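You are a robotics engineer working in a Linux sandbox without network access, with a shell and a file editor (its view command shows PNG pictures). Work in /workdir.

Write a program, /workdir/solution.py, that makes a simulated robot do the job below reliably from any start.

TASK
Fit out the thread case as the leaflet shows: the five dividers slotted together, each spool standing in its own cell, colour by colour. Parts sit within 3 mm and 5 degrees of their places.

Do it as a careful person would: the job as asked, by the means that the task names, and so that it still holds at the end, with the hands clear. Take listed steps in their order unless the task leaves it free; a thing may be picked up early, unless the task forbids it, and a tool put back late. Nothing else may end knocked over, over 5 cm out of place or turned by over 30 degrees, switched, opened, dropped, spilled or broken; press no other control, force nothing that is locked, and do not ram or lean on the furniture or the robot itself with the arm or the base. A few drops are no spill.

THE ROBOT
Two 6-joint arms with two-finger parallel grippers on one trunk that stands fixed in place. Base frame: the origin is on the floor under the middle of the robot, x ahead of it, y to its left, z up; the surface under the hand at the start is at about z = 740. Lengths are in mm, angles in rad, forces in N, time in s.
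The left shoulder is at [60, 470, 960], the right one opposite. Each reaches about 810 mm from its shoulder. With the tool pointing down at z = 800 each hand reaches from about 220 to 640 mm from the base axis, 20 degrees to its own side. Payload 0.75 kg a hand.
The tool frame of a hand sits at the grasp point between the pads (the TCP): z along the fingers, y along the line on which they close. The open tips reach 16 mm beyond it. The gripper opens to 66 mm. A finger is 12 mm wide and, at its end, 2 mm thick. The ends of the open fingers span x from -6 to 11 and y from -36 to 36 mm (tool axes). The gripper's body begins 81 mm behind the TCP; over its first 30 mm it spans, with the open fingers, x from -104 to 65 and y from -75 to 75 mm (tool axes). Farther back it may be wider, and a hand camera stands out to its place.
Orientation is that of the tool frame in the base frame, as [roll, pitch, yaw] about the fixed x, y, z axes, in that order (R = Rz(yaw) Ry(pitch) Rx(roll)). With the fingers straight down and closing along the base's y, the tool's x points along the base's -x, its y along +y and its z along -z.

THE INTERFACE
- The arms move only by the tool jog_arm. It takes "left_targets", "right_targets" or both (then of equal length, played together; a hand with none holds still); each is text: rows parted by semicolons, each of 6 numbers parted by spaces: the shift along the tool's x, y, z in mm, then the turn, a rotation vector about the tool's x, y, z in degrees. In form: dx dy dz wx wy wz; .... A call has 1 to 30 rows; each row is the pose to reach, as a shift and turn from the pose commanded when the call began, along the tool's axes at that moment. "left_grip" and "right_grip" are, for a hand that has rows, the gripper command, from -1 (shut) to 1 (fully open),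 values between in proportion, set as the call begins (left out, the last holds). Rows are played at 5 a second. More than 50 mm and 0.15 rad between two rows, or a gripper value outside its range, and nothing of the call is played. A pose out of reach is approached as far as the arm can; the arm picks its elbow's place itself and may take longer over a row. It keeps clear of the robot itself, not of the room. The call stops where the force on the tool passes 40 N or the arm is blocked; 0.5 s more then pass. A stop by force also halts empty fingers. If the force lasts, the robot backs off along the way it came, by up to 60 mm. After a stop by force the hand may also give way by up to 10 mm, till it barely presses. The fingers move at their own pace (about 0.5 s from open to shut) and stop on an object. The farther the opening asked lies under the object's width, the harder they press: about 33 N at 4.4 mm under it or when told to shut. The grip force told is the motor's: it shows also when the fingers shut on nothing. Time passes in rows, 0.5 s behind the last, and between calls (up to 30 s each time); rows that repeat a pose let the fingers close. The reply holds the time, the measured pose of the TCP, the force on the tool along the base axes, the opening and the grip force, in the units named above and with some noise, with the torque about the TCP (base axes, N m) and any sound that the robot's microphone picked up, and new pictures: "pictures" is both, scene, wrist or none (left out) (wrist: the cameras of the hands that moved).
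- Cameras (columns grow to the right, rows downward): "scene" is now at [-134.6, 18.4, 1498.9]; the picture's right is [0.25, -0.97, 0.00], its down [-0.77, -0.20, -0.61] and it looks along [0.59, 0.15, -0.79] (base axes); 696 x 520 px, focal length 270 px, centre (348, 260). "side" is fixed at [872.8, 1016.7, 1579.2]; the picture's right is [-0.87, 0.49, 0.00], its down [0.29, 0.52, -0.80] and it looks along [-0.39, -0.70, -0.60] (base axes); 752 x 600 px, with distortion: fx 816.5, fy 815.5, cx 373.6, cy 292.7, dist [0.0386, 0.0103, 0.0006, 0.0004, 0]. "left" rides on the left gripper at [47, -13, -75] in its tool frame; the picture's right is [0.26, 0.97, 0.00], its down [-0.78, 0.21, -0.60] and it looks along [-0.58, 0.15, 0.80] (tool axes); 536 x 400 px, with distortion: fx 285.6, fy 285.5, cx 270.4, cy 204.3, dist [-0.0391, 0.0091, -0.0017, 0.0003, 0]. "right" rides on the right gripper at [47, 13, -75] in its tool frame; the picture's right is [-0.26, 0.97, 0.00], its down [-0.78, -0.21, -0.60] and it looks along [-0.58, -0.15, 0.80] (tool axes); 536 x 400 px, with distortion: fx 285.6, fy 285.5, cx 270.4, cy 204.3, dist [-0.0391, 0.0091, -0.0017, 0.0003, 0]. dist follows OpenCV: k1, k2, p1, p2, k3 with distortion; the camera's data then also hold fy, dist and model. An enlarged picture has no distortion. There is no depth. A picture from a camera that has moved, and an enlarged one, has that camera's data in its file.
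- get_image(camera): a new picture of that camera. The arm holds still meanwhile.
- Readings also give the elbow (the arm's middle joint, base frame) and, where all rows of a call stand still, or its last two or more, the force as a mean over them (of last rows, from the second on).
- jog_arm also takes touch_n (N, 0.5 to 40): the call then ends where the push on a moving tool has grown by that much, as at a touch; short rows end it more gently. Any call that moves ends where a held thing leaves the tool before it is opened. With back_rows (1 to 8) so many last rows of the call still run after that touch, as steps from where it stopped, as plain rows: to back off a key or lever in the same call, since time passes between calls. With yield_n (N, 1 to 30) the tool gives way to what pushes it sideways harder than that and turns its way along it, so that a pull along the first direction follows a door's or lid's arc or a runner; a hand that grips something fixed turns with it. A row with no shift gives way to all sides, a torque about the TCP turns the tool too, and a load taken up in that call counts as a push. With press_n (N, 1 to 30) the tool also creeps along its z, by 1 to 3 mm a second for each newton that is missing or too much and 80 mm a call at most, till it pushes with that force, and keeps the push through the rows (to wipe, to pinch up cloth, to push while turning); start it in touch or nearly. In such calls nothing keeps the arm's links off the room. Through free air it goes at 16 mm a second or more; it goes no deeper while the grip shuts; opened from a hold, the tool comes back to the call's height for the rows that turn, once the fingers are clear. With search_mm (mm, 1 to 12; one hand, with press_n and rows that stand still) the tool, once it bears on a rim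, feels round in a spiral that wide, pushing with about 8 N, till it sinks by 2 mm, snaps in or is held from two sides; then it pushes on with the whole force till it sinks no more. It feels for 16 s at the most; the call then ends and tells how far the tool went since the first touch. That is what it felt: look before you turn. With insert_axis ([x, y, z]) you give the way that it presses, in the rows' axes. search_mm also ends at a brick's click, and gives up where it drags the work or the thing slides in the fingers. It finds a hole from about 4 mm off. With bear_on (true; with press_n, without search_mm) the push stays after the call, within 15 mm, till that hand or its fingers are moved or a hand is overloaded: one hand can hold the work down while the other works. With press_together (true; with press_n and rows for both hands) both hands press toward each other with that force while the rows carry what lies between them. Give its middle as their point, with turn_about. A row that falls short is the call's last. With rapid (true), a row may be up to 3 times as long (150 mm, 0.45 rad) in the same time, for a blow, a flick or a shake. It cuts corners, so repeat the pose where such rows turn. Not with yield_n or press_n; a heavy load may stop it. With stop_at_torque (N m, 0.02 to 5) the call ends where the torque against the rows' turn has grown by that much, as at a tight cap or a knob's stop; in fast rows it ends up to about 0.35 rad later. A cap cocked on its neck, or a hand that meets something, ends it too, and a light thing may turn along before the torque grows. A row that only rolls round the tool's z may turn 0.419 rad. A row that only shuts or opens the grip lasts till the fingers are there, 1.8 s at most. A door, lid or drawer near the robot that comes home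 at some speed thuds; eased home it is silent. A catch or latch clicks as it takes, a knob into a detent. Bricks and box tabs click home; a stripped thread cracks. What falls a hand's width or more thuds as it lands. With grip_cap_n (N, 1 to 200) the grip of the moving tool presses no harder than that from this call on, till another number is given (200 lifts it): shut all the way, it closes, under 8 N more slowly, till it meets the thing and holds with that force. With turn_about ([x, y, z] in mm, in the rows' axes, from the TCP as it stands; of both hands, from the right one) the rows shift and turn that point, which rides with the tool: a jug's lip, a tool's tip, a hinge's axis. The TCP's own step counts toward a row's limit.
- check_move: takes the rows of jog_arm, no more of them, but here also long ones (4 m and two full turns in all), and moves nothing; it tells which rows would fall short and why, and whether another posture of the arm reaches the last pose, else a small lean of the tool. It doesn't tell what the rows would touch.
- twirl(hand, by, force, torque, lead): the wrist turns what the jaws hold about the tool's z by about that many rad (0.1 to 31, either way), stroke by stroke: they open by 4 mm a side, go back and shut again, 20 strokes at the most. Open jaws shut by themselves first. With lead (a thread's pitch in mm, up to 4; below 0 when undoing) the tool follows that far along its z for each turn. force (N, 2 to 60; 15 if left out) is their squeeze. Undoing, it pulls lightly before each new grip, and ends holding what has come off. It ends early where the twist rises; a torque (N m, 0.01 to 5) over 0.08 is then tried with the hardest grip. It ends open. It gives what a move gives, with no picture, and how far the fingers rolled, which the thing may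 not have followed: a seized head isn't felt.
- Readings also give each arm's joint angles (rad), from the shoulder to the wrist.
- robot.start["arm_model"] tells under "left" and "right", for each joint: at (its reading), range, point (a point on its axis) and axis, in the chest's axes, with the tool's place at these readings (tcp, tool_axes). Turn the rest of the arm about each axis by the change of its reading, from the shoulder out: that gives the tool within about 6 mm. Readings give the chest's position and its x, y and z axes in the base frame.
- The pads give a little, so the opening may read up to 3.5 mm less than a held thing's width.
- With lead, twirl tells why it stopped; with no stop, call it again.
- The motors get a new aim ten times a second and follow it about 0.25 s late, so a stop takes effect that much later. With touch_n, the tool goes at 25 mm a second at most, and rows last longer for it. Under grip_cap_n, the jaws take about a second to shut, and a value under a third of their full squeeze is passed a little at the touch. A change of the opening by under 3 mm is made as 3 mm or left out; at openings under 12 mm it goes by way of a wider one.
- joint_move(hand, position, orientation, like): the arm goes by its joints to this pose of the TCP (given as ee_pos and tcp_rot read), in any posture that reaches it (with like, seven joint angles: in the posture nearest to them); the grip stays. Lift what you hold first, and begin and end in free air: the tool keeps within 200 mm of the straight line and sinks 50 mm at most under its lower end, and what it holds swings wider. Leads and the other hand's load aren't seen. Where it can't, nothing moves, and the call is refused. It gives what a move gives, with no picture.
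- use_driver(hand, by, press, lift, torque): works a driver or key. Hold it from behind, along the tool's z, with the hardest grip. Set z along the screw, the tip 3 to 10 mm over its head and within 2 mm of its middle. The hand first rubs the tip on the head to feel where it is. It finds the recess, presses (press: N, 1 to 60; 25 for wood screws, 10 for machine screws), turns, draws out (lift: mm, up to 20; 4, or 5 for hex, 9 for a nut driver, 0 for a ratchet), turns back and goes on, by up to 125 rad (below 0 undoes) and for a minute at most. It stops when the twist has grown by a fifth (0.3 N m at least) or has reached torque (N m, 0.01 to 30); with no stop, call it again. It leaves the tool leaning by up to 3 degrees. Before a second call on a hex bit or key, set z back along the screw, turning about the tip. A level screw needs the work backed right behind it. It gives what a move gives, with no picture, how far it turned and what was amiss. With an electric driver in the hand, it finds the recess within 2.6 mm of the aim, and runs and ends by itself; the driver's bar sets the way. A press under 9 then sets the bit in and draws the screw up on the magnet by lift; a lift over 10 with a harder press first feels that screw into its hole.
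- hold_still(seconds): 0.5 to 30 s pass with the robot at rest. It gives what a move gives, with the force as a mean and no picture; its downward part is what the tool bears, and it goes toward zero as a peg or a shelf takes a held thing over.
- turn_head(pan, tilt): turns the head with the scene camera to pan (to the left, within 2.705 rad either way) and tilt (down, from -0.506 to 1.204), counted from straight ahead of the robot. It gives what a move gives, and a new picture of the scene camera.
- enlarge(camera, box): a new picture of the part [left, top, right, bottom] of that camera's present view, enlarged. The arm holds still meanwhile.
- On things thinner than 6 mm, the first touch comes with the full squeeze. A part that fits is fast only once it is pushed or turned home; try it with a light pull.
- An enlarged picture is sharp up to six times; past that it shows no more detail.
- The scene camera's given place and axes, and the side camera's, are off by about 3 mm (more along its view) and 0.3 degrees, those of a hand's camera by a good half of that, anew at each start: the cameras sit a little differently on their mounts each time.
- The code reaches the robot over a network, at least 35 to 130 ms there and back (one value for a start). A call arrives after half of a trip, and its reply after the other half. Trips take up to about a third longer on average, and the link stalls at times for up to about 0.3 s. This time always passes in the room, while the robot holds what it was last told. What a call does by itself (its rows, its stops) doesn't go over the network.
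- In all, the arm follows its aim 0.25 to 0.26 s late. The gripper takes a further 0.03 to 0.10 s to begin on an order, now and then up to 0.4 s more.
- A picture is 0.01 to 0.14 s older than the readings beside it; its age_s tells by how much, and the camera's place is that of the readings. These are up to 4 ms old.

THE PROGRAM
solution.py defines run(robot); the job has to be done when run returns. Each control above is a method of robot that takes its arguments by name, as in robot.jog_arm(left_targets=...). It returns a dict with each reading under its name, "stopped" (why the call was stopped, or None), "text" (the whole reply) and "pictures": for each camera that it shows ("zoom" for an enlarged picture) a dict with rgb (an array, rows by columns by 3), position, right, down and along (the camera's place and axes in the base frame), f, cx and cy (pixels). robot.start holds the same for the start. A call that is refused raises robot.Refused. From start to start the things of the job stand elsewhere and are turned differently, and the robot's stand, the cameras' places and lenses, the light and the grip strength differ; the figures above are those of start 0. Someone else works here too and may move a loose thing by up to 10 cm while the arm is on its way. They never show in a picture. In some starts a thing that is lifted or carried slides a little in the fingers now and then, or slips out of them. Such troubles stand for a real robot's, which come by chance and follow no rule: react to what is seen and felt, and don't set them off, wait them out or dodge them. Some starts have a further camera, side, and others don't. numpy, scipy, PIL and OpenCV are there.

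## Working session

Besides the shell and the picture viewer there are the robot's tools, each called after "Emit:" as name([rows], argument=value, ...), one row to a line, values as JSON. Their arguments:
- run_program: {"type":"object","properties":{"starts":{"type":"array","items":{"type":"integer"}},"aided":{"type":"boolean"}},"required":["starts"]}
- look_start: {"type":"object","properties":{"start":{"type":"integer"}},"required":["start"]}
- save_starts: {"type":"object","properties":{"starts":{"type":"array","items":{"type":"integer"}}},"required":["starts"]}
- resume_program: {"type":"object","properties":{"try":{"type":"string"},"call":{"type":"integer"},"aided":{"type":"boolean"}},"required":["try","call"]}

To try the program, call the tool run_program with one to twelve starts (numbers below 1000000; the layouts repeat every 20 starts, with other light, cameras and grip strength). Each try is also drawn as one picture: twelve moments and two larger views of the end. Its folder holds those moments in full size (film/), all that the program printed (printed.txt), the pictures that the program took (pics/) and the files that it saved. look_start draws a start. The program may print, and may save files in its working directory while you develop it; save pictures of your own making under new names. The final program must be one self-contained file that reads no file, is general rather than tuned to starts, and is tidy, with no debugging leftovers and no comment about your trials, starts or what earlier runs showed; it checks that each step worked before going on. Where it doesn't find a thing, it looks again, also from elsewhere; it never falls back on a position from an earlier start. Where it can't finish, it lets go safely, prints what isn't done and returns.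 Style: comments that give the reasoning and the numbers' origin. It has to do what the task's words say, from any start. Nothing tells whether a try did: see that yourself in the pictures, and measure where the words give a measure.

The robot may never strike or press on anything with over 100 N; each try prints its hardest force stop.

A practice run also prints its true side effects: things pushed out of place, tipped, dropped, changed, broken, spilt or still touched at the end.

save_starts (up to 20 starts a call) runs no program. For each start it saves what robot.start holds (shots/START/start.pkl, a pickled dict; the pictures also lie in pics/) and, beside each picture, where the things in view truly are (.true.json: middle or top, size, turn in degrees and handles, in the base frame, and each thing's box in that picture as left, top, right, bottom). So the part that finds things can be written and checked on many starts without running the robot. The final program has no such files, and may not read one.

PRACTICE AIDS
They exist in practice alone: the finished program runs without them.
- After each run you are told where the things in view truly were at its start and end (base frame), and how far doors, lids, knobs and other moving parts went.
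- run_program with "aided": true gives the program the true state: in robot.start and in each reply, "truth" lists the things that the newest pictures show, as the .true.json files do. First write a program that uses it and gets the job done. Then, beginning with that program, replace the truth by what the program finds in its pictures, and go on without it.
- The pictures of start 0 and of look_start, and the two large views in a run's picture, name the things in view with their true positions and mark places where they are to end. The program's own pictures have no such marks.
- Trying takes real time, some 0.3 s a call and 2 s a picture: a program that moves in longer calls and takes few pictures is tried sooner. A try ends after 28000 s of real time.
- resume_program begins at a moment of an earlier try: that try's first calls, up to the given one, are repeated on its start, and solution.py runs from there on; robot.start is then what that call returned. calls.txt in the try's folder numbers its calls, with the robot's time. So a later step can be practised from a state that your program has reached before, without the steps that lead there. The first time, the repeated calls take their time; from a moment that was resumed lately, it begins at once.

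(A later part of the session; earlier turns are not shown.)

Emit:
run_program(starts=[30,31,32,33,34,35,36,37,38,39], aided=true)

```text
start 30: the program ran to its end; ended at 28 s after 22 calls; force stops 0; side effects: none; picture: runs/007_start30/film.png
truly, at the start (base frame, mm): thread case middle [377.0, -6.0, 761.0], turned -174.0 degrees; long divider middle [306.0, 387.0, 763.0], turned -1.0 degrees; long divider middle [304.0, 243.0, 763.0], turned -1.0 degrees; short divider middle [305.0, 351.0, 763.0], turned -1.0 degrees; short divider middle [305.0, 315.0, 763.0], turned -1.0 degrees; short divider middle [304.0, 279.0, 763.0], turned -1.0 degrees; cotton spool middle [383.0, -256.0, 778.0], turned -88.0 degrees; cotton spool middle [250.0, -329.0, 778.0], turned -88.0 degrees; cotton spool middle [455.0, -152.0, 778.0], turned -108.0 degrees; cotton spool middle [315.0, -258.0, 778.0], turned -88.0 degrees; cotton spool middle [542.0, -314.0, 757.0], turned 103.0 degrees; cotton spool middle [216.0, -110.0, 757.0], turned -168.0 degrees; cotton spool middle [318.0, -326.0, 778.0], turned -88.0 degrees; cotton spool middle [451.0, -254.0, 778.0], turned -88.0 degrees; cotton spool middle [313.0, -190.0, 778.0], turned -88.0 degrees; cotton spool middle [381.0, -188.0, 778.0], turned -88.0 degrees
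truly, at the end (base frame, mm): thread case middle [377.0, -6.0, 761.0], turned -174.0 degrees; long divider middle [306.0, 387.0, 763.0], turned -1.0 degrees; long divider middle [304.0, 243.0, 763.0], turned -1.0 degrees; short divider middle [305.0, 351.0, 763.0], turned -1.0 degrees; short divider middle [305.0, 315.0, 763.0], turned -1.0 degrees; short divider middle [304.0, 279.0, 763.0], turned -1.0 degrees; cotton spool middle [383.0, -256.0, 778.0], turned -88.0 degrees; cotton spool middle [250.0, -329.0, 778.0], turned -88.0 degrees; cotton spool middle [455.0, -152.0, 778.0], turned -108.0 degrees; cotton spool middle [315.0, -258.0, 778.0], turned -88.0 degrees; cotton spool middle [542.0, -314.0, 757.0], turned 103.0 degrees; cotton spool middle [216.0, -110.0, 757.0], turned -168.0 degrees; cotton spool middle [318.0, -326.0, 778.0], turned -88.0 degrees; cotton spool middle [451.0, -254.0, 778.0], turned -88.0 degrees; cotton spool middle [313.0, -190.0, 778.0], turned -88.0 degrees; cotton spool middle [381.0, -188.0, 778.0], turned -88.0 degrees

start 31: the program ran to its end; ended at 27 s after 22 calls; force stops 0; side effects: none; picture: runs/007_start31/film.png
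truly, at the start (base frame, mm): thread case middle [393.0, 34.0, 761.0], turned -167.0 degrees; long divider middle [451.0, 431.0, 763.0], turned -18.0 degrees; long divider middle [405.0, 294.0, 763.0], turned -18.0 degrees; short divider middle [439.0, 397.0, 763.0], turned -18.0 degrees; short divider middle [428.0, 362.0, 763.0], turned -18.0 degrees; short divider middle [417.0, 328.0, 763.0], turned -18.0 degrees; cotton spool middle [461.0, -255.0, 778.0], turned 133.0 degrees; cotton spool middle [315.0, -354.0, 778.0], turned -156.0 degrees; cotton spool middle [496.0, -187.0, 778.0], turned -84.0 degrees; cotton spool middle [368.0, -268.0, 778.0], turned -84.0 degrees; cotton spool middle [676.0, -256.0, 770.0], turned -53.0 degrees; cotton spool middle [298.0, -181.0, 778.0], turned -68.0 degrees; cotton spool middle [375.0, -336.0, 778.0], turned -84.0 degrees; cotton spool middle [539.0, -251.0, 778.0], turned 172.0 degrees; cotton spool middle [361.0, -200.0, 778.0], turned -84.0 degrees; cotton spool middle [429.0, -193.0, 778.0], turned -84.0 degrees
truly, at the end (base frame, mm): thread case middle [393.0, 34.0, 761.0], turned -167.0 degrees; long divider middle [451.0, 431.0, 763.0], turned -18.0 degrees; long divider middle [405.0, 294.0, 763.0], turned -18.0 degrees; short divider middle [439.0, 397.0, 763.0], turned -18.0 degrees; short divider middle [428.0, 362.0, 763.0], turned -18.0 degrees; short divider middle [417.0, 328.0, 763.0], turned -18.0 degrees; cotton spool middle [461.0, -255.0, 778.0], turned 133.0 degrees; cotton spool middle [315.0, -354.0, 778.0], turned -156.0 degrees; cotton spool middle [496.0, -187.0, 778.0], turned -84.0 degrees; cotton spool middle [368.0, -268.0, 778.0], turned -84.0 degrees; cotton spool middle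 [676.0, -256.0, 770.0], turned -53.0 degrees; cotton spool middle [298.0, -181.0, 778.0], turned -68.0 degrees; cotton spool middle [375.0, -336.0, 778.0], turned -84.0 degrees; cotton spool middle [539.0, -251.0, 778.0], turned 172.0 degrees; cotton spool middle [361.0, -200.0, 778.0], turned -84.0 degrees; cotton spool middle [429.0, -193.0, 778.0], turned -84.0 degrees

start 32: the program ran to its end; ended at 27 s after 22 calls; force stops 0; side effects: none; picture: runs/007_start32/film.png
truly, at the start (base frame, mm): thread case middle [432.0, 97.0, 761.0], turned 80.0 degrees; long divider middle [417.0, 478.0, 763.0], turned 6.0 degrees; long divider middle [434.0, 335.0, 763.0], turned 6.0 degrees; short divider middle [421.0, 442.0, 763.0], turned 6.0 degrees; short divider middle [425.0, 406.0, 763.0], turned 6.0 degrees; short divider middle [429.0, 370.0, 763.0], turned 6.0 degrees; cotton spool middle [484.0, -193.0, 778.0], turned -86.0 degrees; cotton spool middle [338.0, -265.0, 778.0], turned 50.0 degrees; cotton spool middle [583.0, -113.0, 778.0], turned -31.0 degrees; cotton spool middle [416.0, -198.0, 778.0], turned -86.0 degrees; cotton spool middle [663.0, -232.0, 770.0], turned -180.0 degrees; cotton spool middle [324.0, -136.0, 778.0], turned 112.0 degrees; cotton spool middle [424.0, -287.0, 778.0], turned 171.0 degrees; cotton spool middle [552.0, -189.0, 778.0], turned -86.0 degrees; cotton spool middle [412.0, -130.0, 778.0], turned -86.0 degrees; cotton spool middle [480.0, -125.0, 778.0], turned -86.0 degrees
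truly, at the end (base frame, mm): thread case middle [432.0, 97.0, 761.0], turned 80.0 degrees; long divider middle [417.0, 478.0, 763.0], turned 6.0 degrees; long divider middle [434.0, 335.0, 763.0], turned 6.0 degrees; short divider middle [421.0, 442.0, 763.0], turned 6.0 degrees; short divider middle [425.0, 406.0, 763.0], turned 6.0 degrees; short divider middle [429.0, 370.0, 763.0], turned 6.0 degrees; cotton spool middle [484.0, -193.0, 778.0], turned -86.0 degrees; cotton spool middle [338.0, -265.0, 778.0], turned 50.0 degrees; cotton spool middle [583.0, -113.0, 778.0], turned -31.0 degrees; cotton spool middle [416.0, -198.0, 778.0], turned -86.0 degrees; cotton spool middle [663.0, -232.0, 770.0], turned -180.0 degrees; cotton spool middle [324.0, -136.0, 778.0], turned 112.0 degrees; cotton spool middle [424.0, -287.0, 778.0], turned 171.0 degrees; cotton spool middle [552.0, -189.0, 778.0], turned -86.0 degrees; cotton spool middle [412.0, -130.0, 778.0], turned -86.0 degrees; cotton spool middle [480.0, -125.0, 778.0], turned -86.0 degrees

start 33: the program ran to its end; ended at 29 s after 22 calls; force stops 0; side effects: none; picture: runs/007_start33/film.png
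truly, at the start (base frame, mm): thread case middle [343.0, -87.0, 761.0], turned -8.0 degrees; long divider middle [427.0, 314.0, 763.0], turned -35.0 degrees; long divider middle [345.0, 196.0, 763.0], turned -35.0 degrees; short divider middle [406.0, 284.0, 763.0], turned -35.0 degrees; short divider middle [386.0, 255.0, 763.0], turned -35.0 degrees; short divider middle [365.0, 225.0, 763.0], turned -35.0 degrees; cotton spool middle [384.0, -350.0, 778.0], turned -90.0 degrees; cotton spool middle [220.0, -507.0, 757.0], turned 5.0 degrees; cotton spool middle [539.0, -310.0, 757.0], turned 79.0 degrees; cotton spool middle [316.0, -350.0, 778.0], turned -90.0 degrees; cotton spool middle [544.0, -384.0, 770.0], turned -89.0 degrees; cotton spool middle [248.0, -282.0, 778.0], turned -90.0 degrees; cotton spool middle [316.0, -418.0, 778.0], turned -90.0 degrees; cotton spool middle [448.0, -386.0, 778.0], turned -2.0 degrees; cotton spool middle [316.0, -282.0, 778.0], turned -90.0 degrees; cotton spool middle [384.0, -282.0, 778.0], turned -90.0 degrees
truly, at the end (base frame, mm): thread case middle [343.0, -87.0, 761.0], turned -8.0 degrees; long divider middle [427.0, 314.0, 763.0], turned -35.0 degrees; long divider middle [345.0, 196.0, 763.0], turned -35.0 degrees; short divider middle [406.0, 284.0, 763.0], turned -35.0 degrees; short divider middle [386.0, 255.0, 763.0], turned -35.0 degrees; short divider middle [365.0, 225.0, 763.0], turned -35.0 degrees; cotton spool middle [384.0, -350.0, 778.0], turned -90.0 degrees; cotton spool middle [220.0, -507.0, 757.0], turned 5.0 degrees; cotton spool middle [539.0, -310.0, 757.0], turned 79.0 degrees; cotton spool middle [316.0, -350.0, 778.0], turned -90.0 degrees; cotton spool middle [544.0, -384.0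, 770.0], turned -89.0 degrees; cotton spool middle [248.0, -282.0, 778.0], turned -90.0 degrees; cotton spool middle [316.0, -418.0, 778.0], turned -90.0 degrees; cotton spool middle [448.0, -386.0, 778.0], turned -2.0 degrees; cotton spool middle [316.0, -282.0, 778.0], turned -90.0 degrees; cotton spool middle [384.0, -282.0, 778.0], turned -90.0 degrees

start 34: the program ran to its end; ended at 27 s after 22 calls; force stops 0; side effects: none; picture: runs/007_start34/film.png
truly, at the start (base frame, mm): thread case middle [513.0, -46.0, 761.0], turned -179.0 degrees; long divider middle [512.0, 324.0, 763.0], turned -18.0 degrees; long divider middle [468.0, 187.0, 763.0], turned -18.0 degrees; short divider middle [501.0, 289.0, 763.0], turned -18.0 degrees; short divider middle [490.0, 255.0, 763.0], turned -18.0 degrees; short divider middle [479.0, 221.0, 763.0], turned -18.0 degrees; cotton spool middle [484.0, -350.0, 778.0], turned -90.0 degrees; cotton spool middle [323.0, -421.0, 778.0], turned -136.0 degrees; cotton spool middle [543.0, -247.0, 778.0], turned 129.0 degrees; cotton spool middle [416.0, -350.0, 778.0], turned -90.0 degrees; cotton spool middle [740.0, -302.0, 770.0], turned 7.0 degrees; cotton spool middle [348.0, -282.0, 778.0], turned -90.0 degrees; cotton spool middle [416.0, -418.0, 778.0], turned -90.0 degrees; cotton spool middle [552.0, -350.0, 778.0], turned -90.0 degrees; cotton spool middle [416.0, -282.0, 778.0], turned -90.0 degrees; cotton spool middle [484.0, -282.0, 778.0], turned -90.0 degrees
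truly, at the end (base frame, mm): thread case middle [513.0, -46.0, 761.0], turned -179.0 degrees; long divider middle [512.0, 324.0, 763.0], turned -18.0 degrees; long divider middle [468.0, 187.0, 763.0], turned -18.0 degrees; short divider middle [501.0, 289.0, 763.0], turned -18.0 degrees; short divider middle [490.0, 255.0, 763.0], turned -18.0 degrees; short divider middle [479.0, 221.0, 763.0], turned -18.0 degrees; cotton spool middle [484.0, -350.0, 778.0], turned -90.0 degrees; cotton spool middle [323.0, -421.0, 778.0], turned -136.0 degrees; cotton spool middle [543.0, -247.0, 778.0], turned 129.0 degrees; cotton spool middle [416.0, -350.0, 778.0], turned -90.0 degrees; cotton spool middle [740.0, -302.0, 770.0], turned 7.0 degrees; cotton spool middle [348.0, -282.0, 778.0], turned -90.0 degrees; cotton spool middle [416.0, -418.0, 778.0], turned -90.0 degrees; cotton spool middle [552.0, -350.0, 778.0], turned -90.0 degrees; cotton spool middle [416.0, -282.0, 778.0], turned -90.0 degrees; cotton spool middle [484.0, -282.0, 778.0], turned -90.0 degrees

start 35: the program ran to its end; ended at 28 s after 22 calls; force stops 0; side effects: none; picture: runs/007_start35/film.png
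truly, at the start (base frame, mm): thread case middle [392.0, -45.0, 761.0], turned -174.0 degrees; long divider middle [424.0, 351.0, 763.0], turned 4.0 degrees; long divider middle [435.0, 207.0, 763.0], turned 4.0 degrees; short divider middle [427.0, 315.0, 763.0], turned 4.0 degrees; short divider middle [429.0, 279.0, 763.0], turned 4.0 degrees; short divider middle [432.0, 243.0, 763.0], turned 4.0 degrees; cotton spool middle [434.0, -306.0, 778.0], turned -91.0 degrees; cotton spool middle [213.0, -367.0, 757.0], turned 81.0 degrees; cotton spool middle [535.0, -216.0, 778.0], turned -24.0 degrees; cotton spool middle [366.0, -305.0, 778.0], turned -91.0 degrees; cotton spool middle [501.0, -375.0, 778.0], turned -91.0 degrees; cotton spool middle [273.0, -203.0, 778.0], turned -129.0 degrees; cotton spool middle [365.0, -373.0, 778.0], turned -91.0 degrees; cotton spool middle [510.0, -283.0, 778.0], turned -92.0 degrees; cotton spool middle [367.0, -237.0, 778.0], turned -91.0 degrees; cotton spool middle [435.0, -238.0, 778.0], turned -91.0 degrees
truly, at the end (base frame, mm): thread case middle [392.0, -45.0, 761.0], turned -174.0 degrees; long divider middle [424.0, 351.0, 763.0], turned 4.0 degrees; long divider middle [435.0, 207.0, 763.0], turned 4.0 degrees; short divider middle [427.0, 315.0, 763.0], turned 4.0 degrees; short divider middle [429.0, 279.0, 763.0], turned 4.0 degrees; short divider middle [432.0, 243.0, 763.0], turned 4.0 degrees; cotton spool middle [434.0, -306.0, 778.0], turned -91.0 degrees; cotton spool middle [213.0, -367.0, 757.0], turned 81.0 degrees; cotton spool middle [535.0, -216.0, 778.0], turned -24.0 degrees; cotton spool middle [366.0, -305.0, 778.0], turned -91.0 degrees; cotton spool middle [501.0, -375.0, 778.0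], turned -91.0 degrees; cotton spool middle [273.0, -203.0, 778.0], turned -129.0 degrees; cotton spool middle [365.0, -373.0, 778.0], turned -91.0 degrees; cotton spool middle [510.0, -283.0, 778.0], turned -92.0 degrees; cotton spool middle [367.0, -237.0, 778.0], turned -91.0 degrees; cotton spool middle [435.0, -238.0, 778.0], turned -91.0 degrees

start 36: the program ran to its end; ended at 28 s after 22 calls; force stops 0; side effects: none; picture: runs/007_start36/film.png
truly, at the start (base frame, mm): thread case middle [370.0, -17.0, 761.0], turned 31.0 degrees; long divider middle [357.0, 341.0, 763.0], turned -18.0 degrees; long divider middle [312.0, 204.0, 763.0], turned -18.0 degrees; short divider middle [345.0, 307.0, 763.0], turned -18.0 degrees; short divider middle [334.0, 273.0, 763.0], turned -18.0 degrees; short divider middle [323.0, 239.0, 763.0], turned -18.0 degrees; cotton spool middle [380.0, -303.0, 778.0], turned -93.0 degrees; cotton spool middle [241.0, -365.0, 778.0], turned -93.0 degrees; cotton spool middle [451.0, -238.0, 778.0], turned -93.0 degrees; cotton spool middle [312.0, -300.0, 778.0], turned -93.0 degrees; cotton spool middle [605.0, -352.0, 770.0], turned 4.0 degrees; cotton spool middle [215.0, -226.0, 778.0], turned -12.0 degrees; cotton spool middle [309.0, -368.0, 778.0], turned -93.0 degrees; cotton spool middle [447.0, -306.0, 778.0], turned -93.0 degrees; cotton spool middle [315.0, -232.0, 778.0], turned -93.0 degrees; cotton spool middle [383.0, -235.0, 778.0], turned -93.0 degrees
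truly, at the end (base frame, mm): thread case middle [370.0, -17.0, 761.0], turned 31.0 degrees; long divider middle [357.0, 341.0, 763.0], turned -18.0 degrees; long divider middle [312.0, 204.0, 763.0], turned -18.0 degrees; short divider middle [345.0, 307.0, 763.0], turned -18.0 degrees; short divider middle [334.0, 273.0, 763.0], turned -18.0 degrees; short divider middle [323.0, 239.0, 763.0], turned -18.0 degrees; cotton spool middle [380.0, -303.0, 778.0], turned -93.0 degrees; cotton spool middle [241.0, -365.0, 778.0], turned -93.0 degrees; cotton spool middle [451.0, -238.0, 778.0], turned -93.0 degrees; cotton spool middle [312.0, -300.0, 778.0], turned -93.0 degrees; cotton spool middle [605.0, -352.0, 770.0], turned 4.0 degrees; cotton spool middle [215.0, -226.0, 778.0], turned -12.0 degrees; cotton spool middle [309.0, -368.0, 778.0], turned -93.0 degrees; cotton spool middle [447.0, -306.0, 778.0], turned -93.0 degrees; cotton spool middle [315.0, -232.0, 778.0], turned -93.0 degrees; cotton spool middle [383.0, -235.0, 778.0], turned -93.0 degrees

start 37: the program ran to its end; ended at 27 s after 22 calls; force stops 0; side effects: none; picture: runs/007_start37/film.png
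truly, at the start (base frame, mm): thread case middle [372.0, 7.0, 761.0], turned 23.0 degrees; long divider middle [391.0, 350.0, 763.0], turned -13.0 degrees; long divider middle [359.0, 209.0, 763.0], turned -13.0 degrees; short divider middle [383.0, 315.0, 763.0], turned -13.0 degrees; short divider middle [375.0, 280.0, 763.0], turned -13.0 degrees; short divider middle [367.0, 245.0, 763.0], turned -13.0 degrees; cotton spool middle [382.0, -306.0, 778.0], turned -90.0 degrees; cotton spool middle [235.0, -401.0, 778.0], turned 104.0 degrees; cotton spool middle [472.0, -210.0, 778.0], turned 74.0 degrees; cotton spool middle [314.0, -306.0, 778.0], turned -90.0 degrees; cotton spool middle [450.0, -374.0, 778.0], turned -90.0 degrees; cotton spool middle [224.0, -204.0, 778.0], turned -36.0 degrees; cotton spool middle [314.0, -374.0, 778.0], turned -90.0 degrees; cotton spool middle [460.0, -297.0, 778.0], turned 17.0 degrees; cotton spool middle [313.0, -238.0, 778.0], turned -90.0 degrees; cotton spool middle [381.0, -238.0, 778.0], turned -90.0 degrees
truly, at the end (base frame, mm): thread case middle [372.0, 7.0, 761.0], turned 23.0 degrees; long divider middle [391.0, 350.0, 763.0], turned -13.0 degrees; long divider middle [359.0, 209.0, 763.0], turned -13.0 degrees; short divider middle [383.0, 315.0, 763.0], turned -13.0 degrees; short divider middle [375.0, 280.0, 763.0], turned -13.0 degrees; short divider middle [367.0, 245.0, 763.0], turned -13.0 degrees; cotton spool middle [382.0, -306.0, 778.0], turned -90.0 degrees; cotton spool middle [235.0, -401.0, 778.0], turned 104.0 degrees; cotton spool middle [472.0, -210.0, 778.0], turned 74.0 degrees; cotton spool middle [314.0, -306.0, 778.0], turned -90.0 degrees; cotton spool middle [450.0, -374.0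, 778.0], turned -90.0 degrees; cotton spool middle [224.0, -204.0, 778.0], turned -36.0 degrees; cotton spool middle [314.0, -374.0, 778.0], turned -90.0 degrees; cotton spool middle [460.0, -297.0, 778.0], turned 17.0 degrees; cotton spool middle [313.0, -238.0, 778.0], turned -90.0 degrees; cotton spool middle [381.0, -238.0, 778.0], turned -90.0 degrees

start 38: the program ran to its end; ended at 28 s after 22 calls; force stops 0; side effects: none; picture: runs/007_start38/film.png
truly, at the start (base frame, mm): thread case middle [445.0, 21.0, 761.0], turned -93.0 degrees; long divider middle [462.0, 361.0, 763.0], turned -12.0 degrees; long divider middle [432.0, 220.0, 763.0], turned -12.0 degrees; short divider middle [455.0, 326.0, 763.0], turned -12.0 degrees; short divider middle [447.0, 291.0, 763.0], turned -12.0 degrees; short divider middle [440.0, 256.0, 763.0], turned -12.0 degrees; cotton spool middle [434.0, -250.0, 778.0], turned -90.0 degrees; cotton spool middle [298.0, -318.0, 778.0], turned -90.0 degrees; cotton spool middle [590.0, -165.0, 757.0], turned -95.0 degrees; cotton spool middle [366.0, -250.0, 778.0], turned -90.0 degrees; cotton spool middle [698.0, -245.0, 770.0], turned 126.0 degrees; cotton spool middle [289.0, -152.0, 778.0], turned 24.0 degrees; cotton spool middle [393.0, -309.0, 778.0], turned -141.0 degrees; cotton spool middle [502.0, -250.0, 778.0], turned -90.0 degrees; cotton spool middle [366.0, -182.0, 778.0], turned -90.0 degrees; cotton spool middle [434.0, -182.0, 778.0], turned -90.0 degrees
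truly, at the end (base frame, mm): thread case middle [445.0, 21.0, 761.0], turned -93.0 degrees; long divider middle [462.0, 361.0, 763.0], turned -12.0 degrees; long divider middle [432.0, 220.0, 763.0], turned -12.0 degrees; short divider middle [455.0, 326.0, 763.0], turned -12.0 degrees; short divider middle [447.0, 291.0, 763.0], turned -12.0 degrees; short divider middle [440.0, 256.0, 763.0], turned -12.0 degrees; cotton spool middle [434.0, -250.0, 778.0], turned -90.0 degrees; cotton spool middle [298.0, -318.0, 778.0], turned -90.0 degrees; cotton spool middle [590.0, -165.0, 757.0], turned -95.0 degrees; cotton spool middle [366.0, -250.0, 778.0], turned -90.0 degrees; cotton spool middle [698.0, -245.0, 770.0], turned 126.0 degrees; cotton spool middle [289.0, -152.0, 778.0], turned 24.0 degrees; cotton spool middle [393.0, -309.0, 778.0], turned -141.0 degrees; cotton spool middle [502.0, -250.0, 778.0], turned -90.0 degrees; cotton spool middle [366.0, -182.0, 778.0], turned -90.0 degrees; cotton spool middle [434.0, -182.0, 778.0], turned -90.0 degrees

start 39: the program ran to its end; ended at 28 s after 22 calls; force stops 0; side effects: none; picture: runs/007_start39/film.png
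truly, at the start (base frame, mm): thread case middle [363.0, 41.0, 761.0], turned 138.0 degrees; long divider middle [408.0, 433.0, 763.0], turned -7.0 degrees; long divider middle [390.0, 290.0, 763.0], turned -7.0 degrees; short divider middle [404.0, 397.0, 763.0], turned -7.0 degrees; short divider middle [399.0, 362.0, 763.0], turned -7.0 degrees; short divider middle [395.0, 326.0, 763.0], turned -7.0 degrees; cotton spool middle [384.0, -250.0, 778.0], turned -90.0 degrees; cotton spool middle [248.0, -318.0, 778.0], turned -90.0 degrees; cotton spool middle [455.0, -158.0, 778.0], turned 77.0 degrees; cotton spool middle [316.0, -250.0, 778.0], turned -90.0 degrees; cotton spool middle [567.0, -302.0, 770.0], turned 121.0 degrees; cotton spool middle [227.0, -176.0, 778.0], turned -169.0 degrees; cotton spool middle [316.0, -318.0, 778.0], turned -90.0 degrees; cotton spool middle [452.0, -250.0, 778.0], turned -90.0 degrees; cotton spool middle [316.0, -182.0, 778.0], turned -90.0 degrees; cotton spool middle [384.0, -182.0, 778.0], turned -90.0 degrees
truly, at the end (base frame, mm): thread case middle [363.0, 41.0, 761.0], turned 138.0 degrees; long divider middle [408.0, 433.0, 763.0], turned -7.0 degrees; long divider middle [390.0, 290.0, 763.0], turned -7.0 degrees; short divider middle [404.0, 397.0, 763.0], turned -7.0 degrees; short divider middle [399.0, 362.0, 763.0], turned -7.0 degrees; short divider middle [395.0, 326.0, 763.0], turned -7.0 degrees; cotton spool middle [384.0, -250.0, 778.0], turned -90.0 degrees; cotton spool middle [248.0, -318.0, 778.0], turned -90.0 degrees; cotton spool middle [455.0, -158.0, 778.0], turned 77.0 degrees; cotton spool middle [316.0, -250.0, 778.0], turned -90.0 degrees; cotton spool middle [567.0, -302.0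, 770.0], turned 121.0 degrees; cotton spool middle [227.0, -176.0, 778.0], turned -169.0 degrees; cotton spool middle [316.0, -318.0, 778.0], turned -90.0 degrees; cotton spool middle [452.0, -250.0, 778.0], turned -90.0 degrees; cotton spool middle [316.0, -182.0, 778.0], turned -90.0 degrees; cotton spool middle [384.0, -182.0, 778.0], turned -90.0 degrees
```

```bash
cd /workdir && ls && wc -l src/*.py dev/*.py && cat build.sh
```

```text
build.sh
dev
ls_truth.py
pics
runs
sheet.py
shots
solution.py
src
start0
v
   66 src/a_head.py
  166 src/b_shapes.py
  232 src/c_fit.py
   84 dev/basic.py
   30 dev/colstat.py
    9 dev/jplot.py
   20 dev/plot.py
   14 dev/show.py
  464 dev/sol.py
   34 dev/t_arm.py
   16 dev/t_case.py
   51 dev/util.py
 1186 total
#!/bin/sh
cd /workdir; cat src/*.py > dev/sol.py
```

```bash
cd /workdir && cat src/a_head.py src/b_shapes.py
```

```text
"""Fit out the thread case: slot in the five dividers, then stand the twelve spools in their cells."""

import itertools

import cv2
import numpy as np
from scipy.optimize import linear_sum_assignment
from scipy.spatial.transform import Rotation

cv2.setNumThreads(1)

# ---------------------------------------------------------------------------------------------
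# Poses: 4 x 4 matrices in mm. A twist is a shift (mm) and a rotation vector (rad).
# ---------------------------------------------------------------------------------------------

X, Y, Z = np.eye(3)
DEG = np.pi / 180
inv, norm = np.linalg.inv, np.linalg.norm


def unit(v):
    return v / np.maximum(norm(v, axis=-1, keepdims=True), 1e-12)


def frame(rot, pos):
    pose = np.eye(4)
    pose[:3, :3], pose[:3, 3] = rot, pos
    return pose


def shift(x=0.0, y=0.0, z=0.0):
    return frame(np.eye(3), (x, y, z))


def turn(vector):
    return frame(cv2.Rodrigues(np.asarray(vector, float))[0], 0)


def carry(pose, points):
    return np.asarray(points, float) @ pose[:3, :3].T + pose[:3, 3]


def twist_to(goal, pose):
    """The twist, in base axes and about the pose's own origin, that takes pose to goal."""
    spin = Rotation.from_matrix(goal[:3, :3] @ pose[:3, :3].T).as_rotvec()
    return np.r_[goal[:3, 3] - pose[:3, 3], spin]


def twisted(pose, twist, about=None):
    about = pose[:3, 3] if about is None else about
    return shift(*(about + twist[:3])) @ turn(twist[3:]) @ shift(*-about) @ pose


def heading(vector):
    return np.arctan2(vector[1], vector[0])


def wrapped(angle):
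    return (angle + np.pi) % (2 * np.pi) - np.pi


def lean(pose):
    """The angle between the pose's z axis and straight up."""
    return np.arccos(np.clip(pose[2, 2], -1, 1))


# ---------------------------------------------------------------------------------------------
# The parts: sizes and colours, measured in enlarged pictures of them.
# ---------------------------------------------------------------------------------------------

TABLE = 740.0                       # height of the table top, from the task
PITCH = 52.0                        # from cell to cell: 48 mm of cell and 4 mm of divider
RIM, FLOOR = 42.0, 12.0             # heights in the case, above its underside
INNER, OUTER = (102.0, 76.0), (114.0, 88.0)     # half sizes of the case
GROOVE = (5.0, 5.0)                 # width and depth
SPOOL_HEIGHT = 60.0

# A tone is (mean of the logs of R, G and B; log R/G; log G/B). Shade and exposure change only
# the first figure, and the cameras' casts move the other two by about 0.05.
TONES = {
    "table": (4.55, 0.05, 0.20), "board": (4.55, 0.22, 0.52), "felt": (3.70, 0.00, 0.30),
    "oak": (4.25, 0.43, 0.62), "birch": (4.60, 0.22, 0.54), "core": (4.95, 0.10, 0.24),
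    "bore": (3.90, 0.08, 0.20), "brass": (4.10, 0.35, 1.00),
    "red": (3.85, 1.21, 0.21), "orange": (4.20, 0.71, 0.96), "yellow": (4.25, 0.28, 1.46),
    "green": (3.95, -0.48, 0.92), "teal": (4.05, -0.86, 0.22), "blue": (4.00, -0.17, -0.44),
    "purple": (4.10, 0.61, -0.48), "pink": (4.50, 0.60, 0.03), "brown": (3.75, 0.43, 0.47),
    "white": (4.80, 0.11, 0.25), "grey": (4.30, 0.08, 0.17), "black": (3.30, 0.07, 0.14),
}
STUFF = {name: number for number, name in enumerate(TONES)}
TONE = np.array(list(TONES.values()), np.float32)
# Strong colours pale in shade and in glare, so they are allowed to stray farther.
TONE_SPREAD = np.c_[np.full(len(TONE), 0.55),
                    0.07 + 0.17 * abs(TONE[:, 1:] - TONE[0, 1:])].astype(np.float32)


class Boxes:
    """A shape made of boxes along its own axes, each (stuff, x0, x1, y0, y1, z0, z1)."""

    def __init__(self, boxes, plain=()):
        self.stuff = np.array([STUFF[box[0]] for box in boxes])
        spans = np.sort(np.array([box[1:] for box in boxes], np.float32).reshape(-1, 3, 2))
        self.low, self.high = spans[..., 0], spans[..., 1]
        self.middle = (self.low.min(0) + self.high.max(0)) / 2
        self.radius = norm(self.high.max(0) - self.middle)
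        self.edges = [(np.insert(corner, axis, span[axis, 0]), axis, np.ptp(span[axis]))
                      for span, box in zip(spans, boxes) if box[0] not in plain
                      for axis in range(3)
                      for corner in itertools.product(*np.delete(span, axis, 0))]

    def outline(self, eye, step):
        """Points about a step apart on all edges, and the edges' directions there."""
        start, axis, length = (np.array(column) for column in zip(*self.edges))
        count = np.maximum(np.round(length / step), 1).astype(int)
        edge = np.repeat(np.arange(len(count)), count)
        along = (np.arange(len(edge)) - (np.cumsum(count) - count)[edge] + 0.5) / count[edge]
        way = np.eye(3)[axis[edge]]
        return start[edge] + way * (along * length[edge])[:, None], way

    def cast(self, eye, rays):
        """For each ray the distance to the shape (inf if it misses), the stuff and the face."""
        slope = (1 / np.where(rays == 0, 1e-9, rays)).astype(np.float32).T[:, :, None]
        a = (self.low - eye.astype(np.float32)).T[:, None] * slope
        b = (self.high - eye.astype(np.float32)).T[:, None] * slope
        near = np.minimum(a, b)
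        enter = near.max(0)
        enter[(enter > np.maximum(a, b).min(0)) | (enter < 0)] = np.inf
        ray, box = np.arange(len(rays)), enter.argmin(1)
        return enter[ray, box], self.stuff[box], near[:, ray, box].argmax(0)

    def distance(self, points):
        gap = np.maximum(self.low - points[:, None], points[:, None] - self.high)
        return (norm(np.maximum(gap, 0), axis=2) + np.minimum(gap.max(2), 0)).min(1)


class Drums:
    """A shape made of cone sections round its own z axis, each (stuff, z0, z1, r0, r1)."""

    def __init__(self, drums):
        self.stuff = np.array([STUFF[drum[0]] for drum in drums])
        self.drums = np.array([drum[1:] for drum in drums], float)
        self.middle = Z * self.drums[:, 1].max() / 2
        self.radius = np.hypot(self.middle[2], self.drums[:, 2:].max())

    def outline(self, eye, step):
        points, ways = [], []
        for z0, z1, r0, r1 in self.drums:
            for z, r in ((z0, r0), (z1, r1)):
                angle = np.linspace(0, 2 * np.pi, max(12, int(2 * np.pi * r / step)), False)
                points.append(np.c_[r * np.cos(angle), r * np.sin(angle), 0 * angle + z])
                ways.append(np.c_[-np.sin(angle), np.cos(angle), 0 * angle])
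            # The two lines along which the line of sight grazes the mantle.
            graze = (r0 + (r1 - r0) * (eye[2] - z0) / (z1 - z0)) / max(norm(eye[:2]), 1e-6)
            for angle in heading(eye) + np.arccos([graze] * 2) * (1, -1) if abs(graze) < 1 else ():
                out = np.array([np.cos(angle), np.sin(angle), 0])
                line = (r1 - r0) * out + (z1 - z0) * Z
                count = max(1, round(norm(line) / step))
                points.append(r0 * out + z0 * Z + np.outer(np.arange(count) + 0.5, line / count))
                ways.append(np.tile(unit(line), (count, 1)))
        return np.vstack(points), np.vstack(ways)

    def cast(self, eye, rays):
        z0, z1, r0, r1 = self.drums.T
        taper = (r1 - r0) / (z1 - z0)
        flat, rise = rays[:, :2], rays[:, 2:] + 1e-12
        at_eye = r0 + taper * (eye[2] - z0)
        square, cross, far = (flat ** 2).sum(1)[:, None], flat @ eye[:2, None], eye[:2] @ eye[:2]
        a, b = square - (taper * rise) ** 2, cross - at_eye * taper * rise
        root = b * b - a * (far - at_eye ** 2)
        mantle = (-b - np.sqrt(abs(root))) / a
        height = eye[2] + mantle * rise
        mantle[(root < 0) | (height < z0) | (height > z1)] = np.inf
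        cap = (np.where(rise < 0, z1, z0) - eye[2]) / rise
        cap[far + 2 * cap * cross + cap ** 2 * square > np.where(rise < 0, r1, r0) ** 2] = np.inf
        both = np.c_[mantle, cap]
        both[both < 0] = np.inf
        face = both.argmin(1)
        return both[np.arange(len(rays)), face], self.stuff[face % len(z0)], face

    def distance(self, points):
        z0, z1, r0, r1 = self.drums.T
        out = norm(points[:, :2], axis=1)[:, None] - np.maximum(r0, r1)
        over = np.maximum(z0 - points[:, 2:], points[:, 2:] - z1)
        outside = np.hypot(np.maximum(out, 0), np.maximum(over, 0))
        return (outside + np.minimum(np.maximum(out, over), 0)).min(1)


def between(half, cuts, width):
    """The pieces that are left of -half..half after slots of that width are cut out."""
    ends = [-half, *(cut + side * width / 2 for cut in cuts for side in (-1, 1)), half]
    return zip(ends[::2], ends[1::2])


SHORT_AT, LONG_AT = (-PITCH, 0.0, PITCH), (-PITCH / 2, PITCH / 2)


def case_shape():
    """Origin in the middle of the underside, x along the long side, the knob towards -y."""
    (ix, iy), (ox, oy), (width, depth) = INNER, OUTER, GROOVE
    boxes = [("felt", -ix - depth, ix + depth, -iy - depth, iy + depth, 1, FLOOR),
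             ("brass", -9, 9, -oy, -oy - 18, 15, 33)]
    for s in (-1, 1):
        boxes += [("oak", -ox, ox, s * (iy + depth), s * oy, 0, RIM),
                  ("oak", s * (ix + depth), s * ox, -oy, oy, 0, RIM)]
        boxes += [("oak", a, b, s * iy, s * (iy + depth), FLOOR, RIM)
                  for a, b in between(ix + depth, SHORT_AT, width)]
        boxes += [("oak", s * ix, s * (ix + depth), a, b, FLOOR, RIM)
                  for a, b in between(iy, LONG_AT, width)]
    return Boxes(boxes, plain=("brass",))


def divider_shape(long):
    """Origin in the middle, x along it, z up. Long ones are notched above, short ones below."""
    half, cuts, up = (106.5, SHORT_AT, 15) if long else (80.5, LONG_AT, -15)
    return Boxes([("birch", -half, half, -2, 2, -up, 0)]
                 + [("birch", a, b, -2, 2, 0, up) for a, b in between(half, cuts, GROOVE[0])])


def spool_shape(colour):
    """Origin in the middle of the foot, z up: flange, thread, shoulder, tube and its bore."""
    return Drums([("core", 0, 3, 18, 18), (colour, 3, 52, 16.5, 15), (colour, 52, 56, 15, 7),
                  ("core", 56, SPOOL_HEIGHT, 6, 6), ("bore", 59, SPOOL_HEIGHT + 0.01, 4.3, 4.3)])


class Body:
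    def __init__(self, name, shape, pose):
        self.name, self.shape, self.pose = name, shape, pose

    @property
    def middle(self):
        return carry(self.pose, self.shape.middle)
```

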